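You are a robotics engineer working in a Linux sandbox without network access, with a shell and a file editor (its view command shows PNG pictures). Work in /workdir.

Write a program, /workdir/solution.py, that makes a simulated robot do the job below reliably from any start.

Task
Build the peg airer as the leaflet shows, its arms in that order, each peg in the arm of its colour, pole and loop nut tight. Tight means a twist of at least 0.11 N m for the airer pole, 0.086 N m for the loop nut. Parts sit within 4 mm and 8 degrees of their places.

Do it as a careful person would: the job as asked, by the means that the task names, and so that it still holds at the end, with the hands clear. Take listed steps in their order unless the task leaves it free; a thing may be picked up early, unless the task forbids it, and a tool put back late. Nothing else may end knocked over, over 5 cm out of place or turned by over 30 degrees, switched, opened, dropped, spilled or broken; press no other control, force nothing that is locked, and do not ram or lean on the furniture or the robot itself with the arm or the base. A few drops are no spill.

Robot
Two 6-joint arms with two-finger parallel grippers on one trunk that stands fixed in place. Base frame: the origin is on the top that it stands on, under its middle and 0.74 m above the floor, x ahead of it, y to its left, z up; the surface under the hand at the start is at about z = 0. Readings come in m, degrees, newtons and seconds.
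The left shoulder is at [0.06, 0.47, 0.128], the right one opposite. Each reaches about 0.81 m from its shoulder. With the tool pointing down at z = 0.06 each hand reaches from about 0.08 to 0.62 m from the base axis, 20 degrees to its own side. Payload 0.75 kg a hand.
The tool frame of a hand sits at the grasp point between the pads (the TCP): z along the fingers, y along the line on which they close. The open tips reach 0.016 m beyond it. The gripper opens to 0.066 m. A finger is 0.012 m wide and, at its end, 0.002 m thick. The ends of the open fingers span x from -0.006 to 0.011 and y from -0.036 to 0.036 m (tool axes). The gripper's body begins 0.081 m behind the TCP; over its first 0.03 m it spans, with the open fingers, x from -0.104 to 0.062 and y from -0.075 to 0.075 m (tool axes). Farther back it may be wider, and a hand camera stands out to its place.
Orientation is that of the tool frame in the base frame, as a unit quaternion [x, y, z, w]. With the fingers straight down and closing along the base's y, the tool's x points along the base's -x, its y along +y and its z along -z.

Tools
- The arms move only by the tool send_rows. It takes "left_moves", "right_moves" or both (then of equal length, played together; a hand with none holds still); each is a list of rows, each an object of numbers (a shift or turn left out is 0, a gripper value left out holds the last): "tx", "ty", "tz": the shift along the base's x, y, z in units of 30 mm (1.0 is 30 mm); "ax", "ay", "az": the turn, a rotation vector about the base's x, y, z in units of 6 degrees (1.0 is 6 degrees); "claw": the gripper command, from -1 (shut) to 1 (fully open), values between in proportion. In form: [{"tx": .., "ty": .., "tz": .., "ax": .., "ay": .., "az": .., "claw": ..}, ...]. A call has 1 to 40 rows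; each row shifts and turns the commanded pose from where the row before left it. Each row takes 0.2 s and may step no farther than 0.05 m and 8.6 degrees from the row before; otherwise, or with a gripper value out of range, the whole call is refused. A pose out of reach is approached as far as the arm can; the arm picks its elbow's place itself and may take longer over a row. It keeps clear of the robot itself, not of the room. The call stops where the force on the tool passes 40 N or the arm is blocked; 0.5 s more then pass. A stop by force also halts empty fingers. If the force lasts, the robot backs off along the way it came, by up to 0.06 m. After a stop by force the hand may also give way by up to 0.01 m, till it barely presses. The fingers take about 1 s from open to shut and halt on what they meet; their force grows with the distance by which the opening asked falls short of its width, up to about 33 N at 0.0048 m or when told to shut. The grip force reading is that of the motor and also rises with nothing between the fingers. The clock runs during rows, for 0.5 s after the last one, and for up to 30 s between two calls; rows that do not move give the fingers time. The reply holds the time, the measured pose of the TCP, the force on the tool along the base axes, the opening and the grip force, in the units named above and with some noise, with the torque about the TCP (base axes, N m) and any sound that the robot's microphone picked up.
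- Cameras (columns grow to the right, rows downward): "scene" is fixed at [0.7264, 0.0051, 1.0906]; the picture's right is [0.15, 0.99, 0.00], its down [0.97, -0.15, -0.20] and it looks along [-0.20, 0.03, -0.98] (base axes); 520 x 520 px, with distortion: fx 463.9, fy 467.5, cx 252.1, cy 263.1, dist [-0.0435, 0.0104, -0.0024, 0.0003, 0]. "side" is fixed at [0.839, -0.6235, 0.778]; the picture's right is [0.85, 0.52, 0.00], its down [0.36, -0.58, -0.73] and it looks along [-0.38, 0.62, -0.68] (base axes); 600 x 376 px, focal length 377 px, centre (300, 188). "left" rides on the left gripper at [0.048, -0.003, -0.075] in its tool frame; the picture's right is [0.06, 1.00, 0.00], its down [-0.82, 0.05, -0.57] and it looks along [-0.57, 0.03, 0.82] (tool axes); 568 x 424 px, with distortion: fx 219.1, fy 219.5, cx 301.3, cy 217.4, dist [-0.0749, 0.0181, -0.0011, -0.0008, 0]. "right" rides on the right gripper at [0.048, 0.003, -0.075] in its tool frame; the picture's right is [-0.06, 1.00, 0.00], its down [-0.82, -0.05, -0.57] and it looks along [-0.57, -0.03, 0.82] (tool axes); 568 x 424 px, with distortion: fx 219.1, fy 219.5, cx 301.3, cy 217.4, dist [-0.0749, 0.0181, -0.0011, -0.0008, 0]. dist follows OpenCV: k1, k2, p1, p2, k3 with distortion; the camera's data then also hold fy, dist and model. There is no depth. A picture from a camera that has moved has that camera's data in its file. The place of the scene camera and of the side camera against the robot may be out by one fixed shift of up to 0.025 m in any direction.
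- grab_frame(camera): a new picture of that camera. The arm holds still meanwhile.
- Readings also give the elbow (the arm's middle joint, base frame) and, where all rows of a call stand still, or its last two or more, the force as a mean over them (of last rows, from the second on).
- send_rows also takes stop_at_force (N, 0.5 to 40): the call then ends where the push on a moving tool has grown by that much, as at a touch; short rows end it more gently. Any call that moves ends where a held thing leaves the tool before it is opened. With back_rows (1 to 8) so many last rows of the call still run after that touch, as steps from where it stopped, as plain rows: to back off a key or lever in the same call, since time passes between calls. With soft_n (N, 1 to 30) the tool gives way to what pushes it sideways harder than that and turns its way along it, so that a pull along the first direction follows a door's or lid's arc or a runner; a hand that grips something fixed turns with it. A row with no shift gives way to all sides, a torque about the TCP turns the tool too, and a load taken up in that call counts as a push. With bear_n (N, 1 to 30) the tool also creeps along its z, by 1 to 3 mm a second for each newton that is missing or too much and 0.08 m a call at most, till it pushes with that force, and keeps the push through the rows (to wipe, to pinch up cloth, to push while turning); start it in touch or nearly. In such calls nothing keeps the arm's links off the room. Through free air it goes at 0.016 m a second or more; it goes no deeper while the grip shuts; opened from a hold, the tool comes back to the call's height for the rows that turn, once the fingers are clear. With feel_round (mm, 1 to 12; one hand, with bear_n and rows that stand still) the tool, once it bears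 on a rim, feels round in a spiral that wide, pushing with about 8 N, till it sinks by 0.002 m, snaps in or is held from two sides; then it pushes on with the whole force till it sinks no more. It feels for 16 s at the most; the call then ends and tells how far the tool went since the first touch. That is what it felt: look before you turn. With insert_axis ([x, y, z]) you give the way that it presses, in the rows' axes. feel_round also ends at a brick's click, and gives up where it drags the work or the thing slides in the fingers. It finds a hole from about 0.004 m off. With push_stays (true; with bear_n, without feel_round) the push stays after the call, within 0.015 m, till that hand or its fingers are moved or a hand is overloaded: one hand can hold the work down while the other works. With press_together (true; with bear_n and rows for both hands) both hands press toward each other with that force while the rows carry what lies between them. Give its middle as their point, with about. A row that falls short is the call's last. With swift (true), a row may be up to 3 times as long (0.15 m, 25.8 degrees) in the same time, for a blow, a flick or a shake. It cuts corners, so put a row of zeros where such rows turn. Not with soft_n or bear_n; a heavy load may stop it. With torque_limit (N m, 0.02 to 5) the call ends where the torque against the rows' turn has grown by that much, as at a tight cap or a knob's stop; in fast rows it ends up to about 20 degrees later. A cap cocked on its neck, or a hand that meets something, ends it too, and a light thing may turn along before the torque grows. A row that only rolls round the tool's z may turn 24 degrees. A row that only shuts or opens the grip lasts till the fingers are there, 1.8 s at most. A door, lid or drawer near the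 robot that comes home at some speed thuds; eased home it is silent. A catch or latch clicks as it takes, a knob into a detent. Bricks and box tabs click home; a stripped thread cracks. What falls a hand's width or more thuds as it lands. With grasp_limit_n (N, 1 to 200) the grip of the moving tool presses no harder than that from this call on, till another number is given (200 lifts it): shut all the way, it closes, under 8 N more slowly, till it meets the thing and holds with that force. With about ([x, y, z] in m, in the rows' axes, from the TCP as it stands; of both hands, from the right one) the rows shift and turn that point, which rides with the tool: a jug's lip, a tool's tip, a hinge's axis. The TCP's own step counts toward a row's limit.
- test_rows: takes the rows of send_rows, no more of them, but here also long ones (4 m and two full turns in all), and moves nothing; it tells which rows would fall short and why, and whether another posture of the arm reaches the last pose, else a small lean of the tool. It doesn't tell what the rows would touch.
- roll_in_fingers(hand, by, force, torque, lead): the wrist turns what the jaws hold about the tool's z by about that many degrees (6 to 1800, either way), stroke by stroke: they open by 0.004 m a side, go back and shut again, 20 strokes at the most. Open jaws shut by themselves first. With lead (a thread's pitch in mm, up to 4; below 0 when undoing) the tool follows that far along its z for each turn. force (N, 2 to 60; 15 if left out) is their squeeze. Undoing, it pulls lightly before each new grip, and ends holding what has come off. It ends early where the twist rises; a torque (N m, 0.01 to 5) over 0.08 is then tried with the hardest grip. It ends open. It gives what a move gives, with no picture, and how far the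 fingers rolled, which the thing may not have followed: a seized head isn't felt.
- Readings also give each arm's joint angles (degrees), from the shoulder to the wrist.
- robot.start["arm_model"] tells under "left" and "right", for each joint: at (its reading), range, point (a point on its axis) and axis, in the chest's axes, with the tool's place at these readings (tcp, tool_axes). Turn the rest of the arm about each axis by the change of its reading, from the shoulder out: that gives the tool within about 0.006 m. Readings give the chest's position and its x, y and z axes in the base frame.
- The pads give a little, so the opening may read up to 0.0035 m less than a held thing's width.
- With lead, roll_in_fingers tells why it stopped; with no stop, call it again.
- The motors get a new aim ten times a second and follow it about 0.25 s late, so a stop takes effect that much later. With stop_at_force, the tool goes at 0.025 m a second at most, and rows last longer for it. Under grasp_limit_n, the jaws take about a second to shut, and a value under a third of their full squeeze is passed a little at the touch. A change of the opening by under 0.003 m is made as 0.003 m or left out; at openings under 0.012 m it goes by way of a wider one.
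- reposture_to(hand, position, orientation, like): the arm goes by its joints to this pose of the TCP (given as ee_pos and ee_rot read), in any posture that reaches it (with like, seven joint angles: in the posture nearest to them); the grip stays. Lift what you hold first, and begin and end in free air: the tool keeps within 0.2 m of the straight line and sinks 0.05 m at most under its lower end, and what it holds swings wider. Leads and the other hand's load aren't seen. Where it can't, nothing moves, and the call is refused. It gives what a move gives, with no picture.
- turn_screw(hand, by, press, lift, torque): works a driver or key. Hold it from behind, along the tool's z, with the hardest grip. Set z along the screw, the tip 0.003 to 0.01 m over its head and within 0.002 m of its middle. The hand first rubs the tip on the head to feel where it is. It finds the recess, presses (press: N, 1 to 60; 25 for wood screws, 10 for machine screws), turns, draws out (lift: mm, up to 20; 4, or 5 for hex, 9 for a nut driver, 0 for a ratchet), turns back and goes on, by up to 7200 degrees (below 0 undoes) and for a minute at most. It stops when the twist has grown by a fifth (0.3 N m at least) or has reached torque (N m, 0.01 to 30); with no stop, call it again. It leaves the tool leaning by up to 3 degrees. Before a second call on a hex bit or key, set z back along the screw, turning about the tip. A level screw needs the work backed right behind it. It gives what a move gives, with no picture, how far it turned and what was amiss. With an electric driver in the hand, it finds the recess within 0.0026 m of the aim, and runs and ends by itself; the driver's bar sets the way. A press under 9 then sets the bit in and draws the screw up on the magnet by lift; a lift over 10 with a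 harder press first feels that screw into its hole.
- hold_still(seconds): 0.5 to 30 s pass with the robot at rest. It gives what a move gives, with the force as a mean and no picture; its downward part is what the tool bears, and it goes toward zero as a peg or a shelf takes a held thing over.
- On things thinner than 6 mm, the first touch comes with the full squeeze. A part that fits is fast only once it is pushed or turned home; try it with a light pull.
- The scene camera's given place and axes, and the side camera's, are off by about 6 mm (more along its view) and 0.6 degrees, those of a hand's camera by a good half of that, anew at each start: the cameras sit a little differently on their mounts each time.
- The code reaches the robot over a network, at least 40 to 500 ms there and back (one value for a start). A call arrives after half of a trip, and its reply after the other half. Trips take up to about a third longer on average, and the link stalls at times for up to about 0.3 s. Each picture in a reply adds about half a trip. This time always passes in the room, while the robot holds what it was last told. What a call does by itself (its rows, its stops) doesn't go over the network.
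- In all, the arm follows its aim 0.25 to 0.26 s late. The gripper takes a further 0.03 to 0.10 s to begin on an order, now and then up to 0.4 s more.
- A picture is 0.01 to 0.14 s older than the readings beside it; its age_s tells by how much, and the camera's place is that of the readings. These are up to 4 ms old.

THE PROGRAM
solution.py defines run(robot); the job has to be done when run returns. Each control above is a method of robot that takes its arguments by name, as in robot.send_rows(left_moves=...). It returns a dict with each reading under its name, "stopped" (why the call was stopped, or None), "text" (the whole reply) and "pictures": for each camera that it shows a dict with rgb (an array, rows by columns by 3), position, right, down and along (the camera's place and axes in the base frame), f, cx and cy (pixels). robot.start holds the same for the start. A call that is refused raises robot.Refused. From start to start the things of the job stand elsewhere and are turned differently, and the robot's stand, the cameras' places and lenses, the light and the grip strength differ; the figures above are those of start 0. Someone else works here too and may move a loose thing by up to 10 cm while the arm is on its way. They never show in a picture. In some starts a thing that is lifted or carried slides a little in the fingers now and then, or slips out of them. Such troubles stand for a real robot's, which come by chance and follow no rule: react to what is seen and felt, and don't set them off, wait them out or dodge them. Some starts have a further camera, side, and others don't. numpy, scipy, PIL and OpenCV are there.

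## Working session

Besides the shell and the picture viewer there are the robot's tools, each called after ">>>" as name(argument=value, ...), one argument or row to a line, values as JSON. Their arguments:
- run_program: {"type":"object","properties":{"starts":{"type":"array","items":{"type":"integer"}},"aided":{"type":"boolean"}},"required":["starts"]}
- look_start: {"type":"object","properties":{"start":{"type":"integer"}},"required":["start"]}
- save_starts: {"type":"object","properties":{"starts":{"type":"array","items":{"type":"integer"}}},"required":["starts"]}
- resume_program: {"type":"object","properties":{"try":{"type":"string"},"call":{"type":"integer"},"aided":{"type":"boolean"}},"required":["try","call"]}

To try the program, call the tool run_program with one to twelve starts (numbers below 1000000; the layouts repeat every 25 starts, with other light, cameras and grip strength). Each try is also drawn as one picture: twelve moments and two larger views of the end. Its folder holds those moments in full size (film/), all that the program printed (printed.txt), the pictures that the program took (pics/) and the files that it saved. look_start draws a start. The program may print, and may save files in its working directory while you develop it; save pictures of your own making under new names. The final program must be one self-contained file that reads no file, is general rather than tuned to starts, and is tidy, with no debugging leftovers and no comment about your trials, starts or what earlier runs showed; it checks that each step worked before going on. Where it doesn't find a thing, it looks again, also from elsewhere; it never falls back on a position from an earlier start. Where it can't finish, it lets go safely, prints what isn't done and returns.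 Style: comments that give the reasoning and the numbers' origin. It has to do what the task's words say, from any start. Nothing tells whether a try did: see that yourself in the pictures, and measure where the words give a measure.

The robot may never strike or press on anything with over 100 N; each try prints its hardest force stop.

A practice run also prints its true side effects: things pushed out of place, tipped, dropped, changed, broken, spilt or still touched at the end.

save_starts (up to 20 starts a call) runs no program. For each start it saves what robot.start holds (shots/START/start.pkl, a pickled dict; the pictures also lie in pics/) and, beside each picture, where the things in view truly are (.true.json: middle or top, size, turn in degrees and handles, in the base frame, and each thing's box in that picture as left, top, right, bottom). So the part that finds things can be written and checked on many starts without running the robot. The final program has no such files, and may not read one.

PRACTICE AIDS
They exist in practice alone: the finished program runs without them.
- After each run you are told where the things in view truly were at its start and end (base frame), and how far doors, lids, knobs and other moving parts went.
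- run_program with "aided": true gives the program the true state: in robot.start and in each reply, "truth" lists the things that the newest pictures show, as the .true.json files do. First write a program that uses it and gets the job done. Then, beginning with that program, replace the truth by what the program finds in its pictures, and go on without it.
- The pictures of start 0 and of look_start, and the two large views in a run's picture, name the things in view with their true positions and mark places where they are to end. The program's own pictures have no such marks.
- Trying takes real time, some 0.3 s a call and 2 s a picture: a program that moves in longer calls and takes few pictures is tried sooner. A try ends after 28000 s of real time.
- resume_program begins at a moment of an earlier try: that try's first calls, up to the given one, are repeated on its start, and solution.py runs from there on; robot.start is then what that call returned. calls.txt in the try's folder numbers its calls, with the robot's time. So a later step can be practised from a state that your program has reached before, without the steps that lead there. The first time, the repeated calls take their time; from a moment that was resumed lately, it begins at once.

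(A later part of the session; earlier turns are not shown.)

```bash
cd /workdir && wc -l src/*.py && cat src/f_plan.py
```

```text
   445 src/a_core.py
   118 src/b_view.py
    89 src/c_calib.py
   252 src/d_shapes.py
   145 src/e_find.py
   397 src/f_plan.py
   890 src/g_job.py
  2336 total


# ---------------------------------------------------------------- planning

def skin(low, high):
    """Points at most 18 mm apart on the faces of a box that is given in mm."""
    P = np.array(list(itertools.product(*[np.linspace(a, b, (b - a) // 18 + 2) for a, b in zip(low, high)])))
    return P[((P == low) | (P == high)).any(1)] * MM


# The hand, for keeping clear of things: its two slides, the camera and the motor, after the robot's description.
HOUSING = np.concatenate([skin((-35, 24, -110), (30, 75, -62)), skin((-35, -75, -110), (30, -24, -62)),
                          skin((30, -25, -112), (62, 25, -72)), skin((-112, -28, -140), (30, 28, -81))])
FINGER = np.r_[np.linspace([(8, 0, 16), (8, 2.5, 16), (-1, 0, 16), (-1, 2.5, 16)],
                           [(20, 0, -37), (20, 22, -37), (-28, 0, -54), (-28, 22, -54)], 10).reshape(-1, 3) * MM,
               KNUCKLE]
# The middle of the pads in the tool's frame: the ends of the fingers lie 3 mm off its axis and 16 mm beyond the TCP.
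PAD = np.array([3, 0, 9]) * MM

# The ways to hold each part: where the pads go on it, its width there, the hand's turns and leans to choose from (see
# pointing), how far to rise to get clear, a cost for using it to set the part in (infinite: only for moving it about),
# and by how much the pads stay short of that point.
Grip = collections.namedtuple('Grip', 'pose width turns leans rise drawback short', defaults=[0, 0])
ALL_ROUND = range(0, 360, 12)
CROSSWISE = [*range(-144, -47, 8), *range(48, 145, 8)]
TONGUE_END, RING_END = [[Grip(frame(np.array([x, 0, 25]) * MM, rx(roll)), width * MM, (0, 180), range(-48, 49, 8), 0.05,
                              np.inf, 2 * MM) for x in places for roll, width in ((90, 14), (-90, 14), (180, 12))]
                        for places in ((28, 48), (100,))]
GRIPS = {
    # The foot is wider than the jaws, so it is dragged by its stud.
    'foot': [Grip(frame(Z * 30.7 * MM), 8 * MM, (*range(66, 115, 12), *range(246, 295, 12)), range(-32, 33, 8), 0.05)],
    'pole': [Grip(frame(Z * 79 * MM), 22 * MM, ALL_ROUND, range(-120, 121, 10), 0.095)],
    'hub': [Grip(frame(Z * 33 * MM), 22 * MM, ALL_ROUND, range(-40, 41, 5), 0.05)],
    # A bar is held near its tongue, which a slip then moves least; one that has fallen over, from its side or back.
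    'arm': [Grip(frame(np.array([13, 0, 25]) * MM), 12 * MM, (0, 180), range(-42, 43, 4), 0.04),
            Grip(frame(np.array([44, 0, 25]) * MM), 12 * MM, (0, 180), range(-42, 43, 4), 0.04, 4),
            *TONGUE_END, *RING_END],
    'disc': [Grip(frame(Z * 10 * MM), 52 * MM, ALL_ROUND, range(-40, 41, 5), 0.05)],
    # The fingers pass on either side of the nut's loop, or come from the side when it lies flat.
    'nut': [Grip(frame(Z * 11 * MM), 26 * MM, (0, 180), range(-120, 121, 5), 0.07),
            Grip(frame(Z * 11 * MM), 26 * MM, (-30, -15, 15, 30, 150, 165, 195, 210), range(-40, 41, 5), 0.07, 3),
            Grip(frame(Z * 7 * MM), 26 * MM, (90, 270), CROSSWISE, 0.07)],
    # A peg goes by its head; one that lies awkwardly, by its clip or with the fingertips.
    'peg': [Grip(frame(Z * 70 * MM), 26 * MM, ALL_ROUND, range(-144, 145, 8), 0.08),
            Grip(frame(Z * 75 * MM), 26 * MM, ALL_ROUND, range(-48, 49, 8), 0.08, 1),
            Grip(frame(Z * 38 * MM), 12.5 * MM, ALL_ROUND, CROSSWISE, 0.05, np.inf),
            Grip(frame(Z * 70 * MM), 26 * MM, ALL_ROUND, CROSSWISE, 0.04, np.inf, 5 * MM)],
}
# The poses in which a part can be let go on the table, to take it another way.
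STOPS = {'pole': [frame(), frame(Z * 11 * MM, ry(90))], 'hub': [frame()], 'disc': [frame()],
         'nut': [frame(), frame(Z * 14 * MM, rx(100))], 'peg': [frame(Z * 7 * MM, ry(85)), frame()],
         'arm': [frame(Z * MM, ry(7.5)), frame(Z * 32 * MM, rx(180)),
                 *[frame(Z * 6 * MM, ry(-4) @ rx(roll)) for roll in (90, -90)]]}
HEAD, HEAD_WIDTH = 76 * MM * Z, 26 * MM     # the top of a peg
# The turn after which a part fits again; round parts are tried every 12 degrees.
PERIOD = {'foot': 360, 'pole': 12, 'hub': 72, 'arm': 360, 'disc': 12, 'nut': 12, 'peg': 12}
# The hand's lean at which its camera sees both the part and the place it goes to, and the leeway on that.
LIKED_LEAN = {'pole': (0, 10), 'hub': (5, 25), 'arm': (-18, 20), 'disc': (5, 25), 'nut': (0, 20), 'peg': (25, 45)}


def grasp(grip, turn, lean):
    """The tool's frame in the frame of the part."""
    return grip.pose @ frame(R=pointing(turn, lean)) @ frame(-PAD - grip.short * Z)


class Way(collections.namedtuple('Way', 'cost turn lean spare slanted grip')):
    """A way to take a part: indices into the grip's turns and leans, the gap beside each finger, and whether the hand
    comes along its fingers rather than from above.
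    """

    def tool(self, body):
        return body.T @ grasp(self.grip, self.grip.turns[self.turn], self.grip.leans[self.lean])

    def retreat(self, body):
        return self.grip.rise * (-self.tool(body)[:3, 2] if self.slanted else Z)


def anyhow(grips):
    """The grips, each with no cost for what comes after it."""
    return [(grip, np.zeros((len(grip.turns), len(grip.leans)))) for grip in grips]


def cheapest(ways, then):
    """The least cost, with its way, of taking a part and then doing what costs then[turn, lean]."""
    return min([(way.cost + then[way.turn, way.lean], way) for way in ways], default=(np.inf, None))


def approach(arm, T, retreat, lenient=False):
    """Postures along a straight retreat from the tool frame T, or None where the arm cannot follow it."""
    path = []
    for share in (0, 0.2, 0.55, 1):
        q = arm.joints(shifted(T, retreat * share), 0.604 if lenient else 0.598)
        if q is None or (path and max(abs(q - path[-1])) > 30):
            return None
        # Leave room for corrections: off the joints' ends, a folded elbow and a straight wrist.
        if q[2] > 141 or not 15 - 5 * lenient < q[4] < 118 + 3 * lenient or max(abs(q[[3, 5]])) > 160 + 8 * lenient:
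            return None
        path.append(q)
    return path


def spheres(arm, path, width):
    """The centres of spheres that cover the arm in each posture of the path, and their radii."""
    hand = np.concatenate(fingers(FINGER, min(width, OPEN)) + [HOUSING])
    P = []
    for q in path:
        T, (_, (shoulder, _, elbow, wrist, _, _), axes) = arm.tool(q), arm.chain(q)
        crook, wide = shoulder + rz(q[0]) @ ry(q[1]) @ (UPPER_ARM * Z), 18 * MM * axes[2]
        bends = [shoulder, crook + wide, elbow + wide, elbow - wide, crook - wide, shoulder,
                 elbow, wrist, apply(T, -0.14 * Z)]
        links = np.delete(np.linspace(bends[:-1], bends[1:], 8), [2, 5], 1).reshape(-1, 3)
        P.append(np.r_[apply(T, hand), links])
    return np.array(P), np.repeat([0, 5 * MM, 40 * MM], [2 * len(FINGER), len(HOUSING), len(links)])


class Limb:
    """An arm as an obstacle for the other one, with 20 mm to spare."""

    def __init__(self, arm, path):
        P, radius = spheres(arm, path, OPEN)
        self.T, self.points, self.radius = frame(), P.reshape(-1, 3), np.tile(radius, len(P)) + 0.02
        self.tree = KDTree(self.points)

    def distance(self, P):
        distance, nearest = self.tree.query(P)
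        return distance - self.radius[nearest]


class Scene:
    """What is on the table, and how to move among it. Lenient plans accept closer shaves, as a last resort."""

    def __init__(self):
        self.things = []
        self.shunned = []       # tool frames at which something went wrong; a new try keeps off them
        self.rack = None        # the parts tray, with its rack for five pegs
        self.table = None       # the area that is surely table top: the hull of all that stands on it
        self.canopy = None      # the room that the airer needs

    def gaps(self, P, radius, skip=None):
        """The least gap of each set of spheres to the table and to each thing, up to 40 mm."""
        gaps = [(P[..., 2] - radius).min(-1)]
        for thing in self.things:
            if thing is not skip:
                corners, margin = apply(thing.T, thing.points), 0.04 + radius[:, None]
                near = np.all((P > corners.min(0) - margin) & (P < corners.max(0) + margin), -1)
                distance = np.ones(near.shape)
                distance[near] = thing.distance(P[near])
                gaps.append((distance - radius).min(-1))
        return np.minimum(np.stack(gaps, -1), 0.04)

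    def arm_gaps(self, arm, path, width):
        return self.gaps(*spheres(arm, path, width), arm.load)

    def body_gaps(self, body, poses):
        return self.gaps(np.array([apply(T, body.points) for T in poses]), np.zeros(len(body.points)), body)

    def route(self, arm, goal):
        """A path by the joints to the goal, which lifts the shoulder on the way as far as it takes to pass clear."""
        t = np.linspace(0, 1, 41)[:, None]
        best = 0, None
        for lift, fold in itertools.product((0, 4, 8, 13, 20, 30, 40), (0, 0.8)):
            path = arm.q + (goal - arm.q) * (t - 0.9 * np.sin(2 * np.pi * t) / (2 * np.pi))
            path += np.sin(np.pi * t) * [0, -lift, np.clip(135 - path[20, 2], 0, fold * lift), 0, 0, 0]
            gaps = self.arm_gaps(arm, path, arm.width)
            if arm.load:
                gaps = np.minimum(gaps, self.body_gaps(arm.load, [arm.tool(q) @ arm.held for q in path]))
            # Ask for 25 mm of air, but near either end only for what the hand has there.
            needed = np.clip(np.minimum(gaps[0] + 0.08 * t, gaps[-1] + 0.08 * (1 - t)), MM, 0.025)
            room = np.min(1 + (gaps - needed)[2:-2] / np.maximum(needed[2:-2], 5 * MM))
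            best = max(best, (room, path), key=first)
            if room > 0.85:
                break
        if best[1] is None:
            note('  route', arm.q, goal, gaps.min(0) / MM, gaps.argmin(0))
            raise Trouble(f'the {arm.name} arm has no clear way')
        return best[1]

    def costs(self, arm, tools, retreats, width, lenient=False):
        """How awkward each tool frame is to come to and leave; infinite where it cannot be done."""
        tips = np.concatenate(fingers(FINGER[:4], width))
        paths = [approach(arm, T, retreat, lenient) if T[2, 2] < 0.1 and apply(T, tips)[:, 2].min() > -MM else None
                 for T, retreat in zip(tools, retreats)]
        reached = [k for k, path in enumerate(paths) if path]
        costs = np.full(len(paths), np.inf)
        if reached:
            q = np.array([paths[k] for k in reached])
            gaps = self.arm_gaps(arm, q.reshape(-1, 6), width).reshape(len(q), 4, -1).min(1)
            # Rolls near their ends, a stretched elbow and a straight wrist make the hand less exact.
            strain = (q[..., 3] / 200) ** 2 + (q[..., 5] / 250) ** 4
            strain += ((np.maximum([52, 40] - q[..., [2, 4]], 0) / [15, 30]) ** 2).sum(-1)
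            crowding = 3 * np.exp(-gaps / (6 * MM)).sum(1)
            costs[reached] = np.where(gaps.min(1) > (-4 * MM if lenient else MM), strain.max(1) + crowding, np.inf)
            for k, T in itertools.product(reached, self.shunned):
                distance, angle = apart(tools[k], T)
                costs[k] += 3 * (distance < 0.1) * max(1 - angle / 25, 0)
        return costs

    @contextlib.contextmanager
    def imagining(self, absent=(), present=()):
        """The scene without some of its things and with some others."""
        real = self.things
        self.things = [thing for thing in real if thing not in absent] + list(present)
        try:
            yield
        finally:
            self.things = real

    def grasps(self, arm, grip, pose, spare, slanted=False, lenient=False):
        """The cost of each grasp, by turn and lean, on a body in that pose."""
        tools = [pose @ grasp(grip, turn, lean) for turn in grip.turns for lean in grip.leans]
        retreats = [grip.rise * (-T[:3, 2] if slanted else Z) for T in tools]
        costs = self.costs(arm, tools, retreats, grip.width + 2 * spare, lenient)
        # Nothing but the body may come between the fingertips as they shut.
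        shut, reached = np.concatenate(fingers(FINGER[:12], grip.width + 4 * MM)), np.flatnonzero(costs < np.inf)
        if len(reached):
            gaps = self.gaps(np.array([apply(tools[k], shut) for k in reached]), np.zeros(len(shut)))
            costs[reached[gaps.min(1) < -MM]] = np.inf
        return costs.reshape(-1, len(grip.leans))

    def lifts(self, body, retreat):
        """Whether the body comes free along the retreat; what it stands or hangs in only lets it go straight up."""
        gaps = self.body_gaps(body, [shifted(body.T, retreat * share) for share in np.linspace(0, 1, 26)])
        return np.all((gaps[0] < -2 * MM) & (body.T[2, 2] > 0.98 and norm(retreat[:2]) == 0) | (gaps[5:] > -MM))

    def picks(self, arm, body, grip, lenient=False):
        """Each way to take the body up from where it is."""
        ways = []
        for spare, slanted in [(8 * MM, False), (4 * MM, False), (5 * MM, True)]:
            if not ways if slanted else self.lifts(body, grip.rise * Z):
                costs = self.grasps(arm, grip, body.T, spare, slanted, lenient) + (spare < 8 * MM)
                for i, j in np.argwhere(costs < np.inf):
                    way = Way(costs[i, j], i, j, spare, slanted, grip)
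                    if not slanted or self.lifts(body, way.retreat(body)):
                        ways.append(way)
        return ways

    def puts(self, arm, body, grip, pose, rise):
        """The cost, by the grasp's turn and lean, of letting go in that pose or in one that looks alike."""
        period = PERIOD[body.kind]
        turns = grip.turns if period == 360 else ALL_ROUND
        with self.imagining([body]):
            costs = self.grasps(arm, grip._replace(turns=turns, rise=rise), shifted(pose, 6 * MM * Z), 4 * MM)
        return np.array([costs[abs(wrap(np.array(turns) - turn, period)) <= 6].min(0) for turn in grip.turns])

    def holes(self):
        """The poses of pegs that hang in the rack, whose holes are 43 mm apart."""
        return [self.rack.T @ frame(np.array([-103, 43 * k, 9.5]) * MM) for k in range(-2, 3)]

    def free_holes(self, peg):
        """Those in which the peg would touch nothing but the rack."""
        return [T for T in self.holes() if np.sum(self.body_gaps(peg, [T]) < 4 * MM) == 1]

    def free_places(self, body, arms, rest):
        """Poses in which the body can rest on the table or a tray, the roomiest places first."""
        def distance(P):
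            return np.min([thing.distance(P) for thing in self.things if thing is not body], 0)

        corners = apply(rest, body.points)
        rest = shifted(rest, -(corners.min(0) + corners.max(0)) / 2 * [1, 1, 0])
        radius = min(np.ptp(corners, axis=0)[:2].max() / 2 + 0.012, 0.05)
        patch = np.concatenate([circle(24) * r for r in np.linspace(0, radius, 6)])
        P = np.array(list(itertools.product(np.arange(0.28, 0.7, 0.02), np.arange(-0.6, 0.6, 0.02), (0, 4 * MM))))
        # A place has level ground under it, nothing on it, and is well outside the airer.
        on_table = self.table.find_simplex((P[:, None] + patch)[..., :2]).min(1) >= 0
        borne = (P[:, 2] == 0) | (distance(P[:, None] + patch - MM * Z).max(1) < 0)
        empty = distance(P[:, None] + np.r_[patch + MM * Z, patch + 0.015 * Z]).min(1) > 0
        P = P[on_table & borne & empty & (norm(P - self.canopy.T[:3, 3]) > 0.22)]
        headroom = distance(P[:, None] + np.outer(np.arange(0.09, 0.3, 0.04), Z)).min(1)
        P, worth = P[headroom > 0.03], headroom[headroom > 0.03]
        # A hand can lean most freely about 0.45 m from its shoulder.
        for arm in arms:
            worth -= 2 * (norm((P - arm.shoulder)[:, :2]) - 0.45) ** 2
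        for _ in range(8):
            if len(P):
                best = P[worth.argmax()]
                poses = [frame(best, rz(turn)) @ rest for turn in range(0, 360, 30)]
                shadows = [apply(T, body.points) * [1, 1, 0] + (best[2] + 2 * MM) * Z for T in poses]
                yield [T for T, S in zip(poses, shadows)
                       if distance(S).min() > MM and self.table.find_simplex(S[:, :2]).min() >= 0]
                P, worth = P[norm(P - best) > 0.06], worth[norm(P - best) > 0.06]

    def mounts(self, arm, body, goal, rise):
        """For each grip that will do for setting the body in, the cost by the grasp's turn and lean."""
        def poor_view(leans):
            liked, within = LIKED_LEAN[body.kind]
            # At a lean of about -33 degrees the camera looks straight down a peg, whose head then hides the ring.
            return ((leans - liked) / within) ** 2 + 6 * (body.kind == 'peg') * (abs(leans + 33) < 20)

        return [(grip, self.puts(arm, body, grip, goal, rise) + poor_view(np.array(grip.leans)) + grip.drawback)
                for grip in GRIPS[body.kind] if grip.drawback < np.inf]

    def wanted(self, arm, body, goal, rise):
        """The mounts to take a loose part for. A fallen bar is righted between the hands, so any hold will do that
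        leaves its ring end free.
        """
        return anyhow(TONGUE_END) if body.kind == 'arm' and body.T[2, 2] < 0.8 else self.mounts(arm, body, goal, rise)

    def plan(self, arms, body, goal, rise, lenient=False):
        """How to take the body so that the first arm can set it in at goal: (arm, way, where to put it down first)."""
        mounts = self.wanted(arms[0], body, goal, rise)
        cost, way = min((cheapest(self.picks(arms[0], body, grip, lenient), then) for grip, then in mounts), key=first)
        if cost < np.inf:
            note('  direct', body, cost, way.grip.leans[way.lean], way[3:5], way.grip.drawback, lenient)
            return arms[0], way, None
        return self.detour(arms, body, mounts, rise, lenient)

    def retake(self, arm, body, mounts):
        """The least cost of taking an imagined body for one of the mounts."""
        with self.imagining(present=[body]):
            return min(np.min(self.grasps(arm, grip, body.T, 8 * MM) + then) for grip, then in mounts)

    def detour(self, arms, body, mounts, rise, lenient=False):
        """How to move the body to where the first arm can take it for one of the mounts: (arm, way, pose), or None.

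        Pegs go into the rack if they can. The search ends at a good enough cost, and grows less choosy as it goes on.
        """
        # A peg that stands on its tip topples at a touch, so it is given a wide berth.
        standing = [peg for peg in self.things if peg.kind == 'peg' and peg.T[2, 3] < 3 * MM and peg.T[2, 2] > 0.9]
        berths = [Body('berth', None, peg.T) for peg in standing if peg is not body and not lenient]
        rests = STOPS[body.kind][:1 if body.kind == 'peg' else None]
        if body.kind == 'arm':
            # Close over the table the hand has no room to roll a bar onto another face.
            rests = [max(rests, key=lambda rest: rest[2, :3] @ body.T[2, :3])]
        for arm, grip in itertools.product(arms, GRIPS[body.kind]):
            ways = self.picks(arm, body, grip, lenient)
            if not ways:
                continue
            best, enough = (np.inf, None, None), 10
            with self.imagining([body], [self.canopy, *berths]):
                holes = self.free_holes(body) if grip is GRIPS['peg'][0] else []
                places = [self.free_places(body, {arm, arms[0]}, rest) for rest in rests]
                for stops in itertools.chain([holes], *places):
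                    for stop in stops:
                        cost, way = cheapest(ways, self.mounts(arm, body, stop, rise)[0][1] if stops is holes else
                                             self.puts(arm, body, grip, stop, 0.04))
                        if cost < best[0]:
                            cost += self.retake(arms[0], Body(body.kind, body.colour, stop), mounts)
                            best = min(best, (cost, way, stop), key=first)
                    if best[0] < enough:
                        break
                    enough += 0.5
            if best[0] < np.inf:
                note('  via', body, best[2][:3, 3] / MM, best[2][2, 2], best[0], grip.leans[best[1].lean], grip.width, grip.short, lenient)
                return arm, *best[1:]

    def meeting(self, giver, mounts):
        """The giver's tool frame and the other hand's way, for passing a load over so that it suits one of the mounts.

        The hands meet midway between the arms, a bar's length above the pole.
        """
        body, best = giver.load, (np.inf, None, None)
        for turn, pitch, roll in itertools.product(range(0, 360, 30), range(-75, 76, 30), range(0, 360, 30)):
            pose = frame([0.42, 0, 0.32], rz(turn) @ ry(pitch) @ rx(roll)) @ frame(-body.points.mean(0))
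            T = pose @ inv(giver.held)
            retreat = -giver.grip.rise * T[:3, 2]
            cost = self.costs(giver, [T], [retreat], OPEN)[0]
            if cost < best[0]:
                offered = Body(body.kind, body.colour, pose), Limb(giver, approach(giver, T, retreat))
                with self.imagining([body], offered):
                    for grip, then in mounts:
                        costs = cost + self.grasps(giver.other, grip, pose, 10 * MM, True) + then
                        way = Way(costs.min(), *np.unravel_index(costs.argmin(), costs.shape), 10 * MM, True, grip)
                        best = min(best, (way.cost, T, way), key=first)
        if best[0] == np.inf:
            raise Trouble(f'the {body} cannot be handed over')
        note('  meet', giver.name, best[0], giver.joints(best[1]), best[2].grip.leans[best[2].lean], best[2].grip.pose[0, 3] / MM)
        return best[1:]

    def presses(self, arms, pegs, homes):
        """The cost, and each arm's tool frame and retreat, for holding two pegs by their heads at the same time."""
        total, chosen, limbs = 0, [], []
        ways = np.array(list(itertools.product(range(0, 360, 15), range(5, 66, 10))))
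        for arm, peg, home in zip(arms, pegs, homes):
            tools = [frame(apply(home, HEAD), pointing(*way)) @ frame(-PAD) for way in ways]
            retreats = [0.055 * unit(Z - 2 * T[:3, 2]) for T in tools]
            with self.imagining([peg], limbs):
                costs = self.costs(arm, tools, retreats, 38 * MM) + ((ways[:, 1] - 25) / 25) ** 2
            if costs.min() == np.inf:
                return np.inf, None
            total += costs.min()
            chosen.append((tools[costs.argmin()], retreats[costs.argmin()]))
            limbs.append(Limb(arm, approach(arm, *chosen[-1])))
        return total, chosen

    def work_spot(self, arms, leaflet, trays):
        """Where to build: the left hand must reach straight down onto the nut, which it can within 0.53 m of its
        shoulder.

        The spot is as near to the right arm as that allows, with the foot off the trays and the pegs' tips off the
        leaflet.
        """
        P = np.array(list(itertools.product(np.arange(0.3, 0.55, 3 * MM), np.arange(-0.1, 0.25, 3 * MM), [0])))
        rim = P[:, None] + circle(48) * 0.068 + 3 * MM * Z
        tips = P[:, None] + circle(48) * 0.155 + 0.083 * Z
        P = P[np.min([apply(inv(leaflet.T), tips)[..., 2]] + [tray.distance(rim) for tray in trays], (0, 2)) > 4 * MM]
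        left, right = [norm((P - arm.shoulder)[:, :2]) for arm in arms]
        return P[np.argmin(right + 5 * np.maximum(left - 0.53, 0))]
```

```bash
cd /workdir && cat /tmp/t35.py; cat dev/drydrop.py; cat /tmp/t34.py
```

```text
exec(open('/workdir/dev/replay.py').read())
J,v=job_at('048_start508',52); b=J.B['yellow arm']; S=J.scene; S.canopy=Body('canopy',None,frame(J.foot.T[:3,3])); J.left.other,J.right.other=J.right,J.left
M=S.mounts(J.right,b,J.place(b,J.hub),.03)
for g,t in M: print(np.minimum(t,99).round(0).astype(int))
def one(a):
    global note
    out=[]; note=lambda *x:out.append([np.round(y,1) if not isinstance(y,str) else y for y in x[2:]])
    n,gi,turn,lean=a; arm=getattr(J,n); g=(RING_END if n=='left' else TONGUE_END)[gi]
    arm.load,arm.other.load,arm.grip,arm.held=b,None,g,inv(grasp(g,turn,lean))
    try: T,w=S.meeting(arm,M if n=='left' else R); out.append((w.turn,w.grip.pose[1,2].round()))
    except Trouble: pass
    return a,round(inv(arm.held)[0,2],1),out
R=anyhow(RING_END)
if __name__=='__main__':
  for o in pmap(one,[('left',gi,t,l) for gi in (0,1,2) for t in (0,180) for l in (-48,48)]): print(*o)
exec(open('/workdir/dev/dry.py').read())
def case(a):
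    global J,note
    kind,rest,seed=a; rng=np.random.default_rng(seed); run=survey_runs()[rng.integers(26)]
    out=[]; note=lambda *a:out.append(' '.join(str(np.round(x,2 if np.size(x)==1 else 0)) if isinstance(x,(np.ndarray,float)) else str(x).strip() for x in a)) if a[0].strip() in ('direct','via','TROUBLE','meet') else 0
    class R: start=pickle.load(open(f'runs/{run}/log.pkl','rb'))[0]
    J=Job(R); t0=time.time(); S=J.scene
    for a,c in zip(J.arms,pickle.load(open(f'cache/{run}.pkl','rb'))[0]): a.cal=c; a.sag=np.zeros(6); a.q=a.aim=PARK.copy()
    W=pickle.load(open(f'cache/{run}.world','rb')); J.leaflet=Body(*W[0]); J.places.update({p:frame(R=rz(72*k))@frame([o,0,h]) for P,o,h in ((J.bars,POCKET,.116),(J.pegs,POCKET+RING,.0835)) for k,p in enumerate(P)})
    S.things=[J.leaflet,J.foot,J.disc,J.hub,J.pole,J.nut,*J.trays,*J.bars,*J.pegs]
    for b in S.things: b.T=[w[2] for w in W if w[:2]==(b.kind,b.colour)][0]
    S.table=Delaunay(np.concatenate([apply(t.T,t.points) for t in S.things]+[[a.shoulder for a in J.arms]])[:,:2])
    S.canopy=Body('canopy',None,frame(S.work_spot(J.arms,J.leaflet,J.trays))); spot=S.canopy.T[:3,3]; J.foot.T=frame(spot)
    order=[J.pole,J.hub,*J.bars,J.disc,J.nut,*J.pegs]; b={'arm':J.bars[rng.integers(5)],'peg':J.pegs[rng.integers(5)]}.get(kind) or getattr(J,kind)
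    for p in J.pegs:
        if norm((p.T[:3,3]-spot)[:2])<.17: p.T=frame([.3,.55,0])
    d=J.handy_pocket(); J.built+=order[:order.index(b)]; J.stand_airer(frame(spot,rz(d-72*(J.bars.index(b) if kind=='arm' else 4))))
    pose=RESTS[kind][rest][0]; src=b.T[:3,3]*[1,1,0]; c=apply(pose,b.points).mean(0)*[1,1,0]
    while True:
        P=src+(spot-src)*rng.uniform(0,.4)+np.r_[rng.normal(0,.04,2),0]; T=frame(P,rz(rng.uniform(0,360)))@frame(-c)@pose; T=shifted(T,-Z*apply(T,b.points)[:,2].min())
        for h in (0,.004,.024 if kind=='arm' else 0):
            g=S.body_gaps(b,[shifted(T,Z*h)]).min()
            if g>-.5*MM: break
        if -.5*MM<g<3*MM: b.T=shifted(T,Z*h); break
    start=b.T; arm=J.right if kind=='arm' else J.left; base={'pole':J.foot,'hub':J.pole,'arm':J.hub,'disc':J.hub,'nut':J.disc}.get(kind) or J.bars[J.pegs.index(b)]
    if os.environ.get('WHY'):
        for g in GRIPS[kind]:
            w=S.picks(arm,b,g); print(seed,'picks',sorted({(g.turns[x.turn],g.leans[x.lean]) for x in w}),S.lifts(b,.05*Z))
        print('yaw',bearing(b.T[:3,0]),'places',[[p[0][:2,3].round(2).tolist() for p in S.free_places(b,[arm],r)] for r in STOPS[kind][1:2]])
        globals()['note']=print
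    try: J.mount(arm,b,base); res='OK'
    except Exception as e: res='FAIL '+(str(e) if isinstance(e,Trouble) else traceback.format_exc()[-260:])
    return f"{seed} {run[9:]} {b} r{rest} at {(P[:2]/MM).round()} h{h} d{norm((P-arm.shoulder)[:2]):.2f} t{time.time()-t0:.0f} {res} {[o.replace(str(b),'') for o in out]}"
if __name__=='__main__':
    kind,rests,n=sys.argv[1:4]; s0=int(sys.argv[4]) if len(sys.argv)>4 else 0
    print('\n'.join(pmap(case,[(kind,int(rests[i%len(rests)]),i) for i in range(s0,s0+int(n))])))
exec(open('/workdir/dev/replay.py').read())
RESTS['pole'].append((frame(Z*12*MM,ry(50)),range(0,360,10),8))
J,v=job_at('048_start418',30); V=J.V; b=J.pole
for ks in (range(30,34),range(30,38),range(30,42),range(78,90),range(96,108),range(42,54)):
    DBG.clear(); t=time.time(); ok=find(b,[V[k] for k in ks],J.scene.things,*TABLE); print(ks,ok,err(J,V[ks[0]] if ks[0]!=42 else V[30],b),DBG,round(time.time()-t))
find(b,V[30:34],J.scene.things,*TABLE)
print(J.scene.body_gaps(b,[b.T])/MM,[str(t) for t in J.scene.things if t is not b])
J.scene.canopy=Body('canopy',None,frame(J.foot.T[:3,3]))
note=print
print(J.scene.lifts(b,.095*Z)); print(J.scene.plan(J.arms,b,J.place(b,J.foot),.024))
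```

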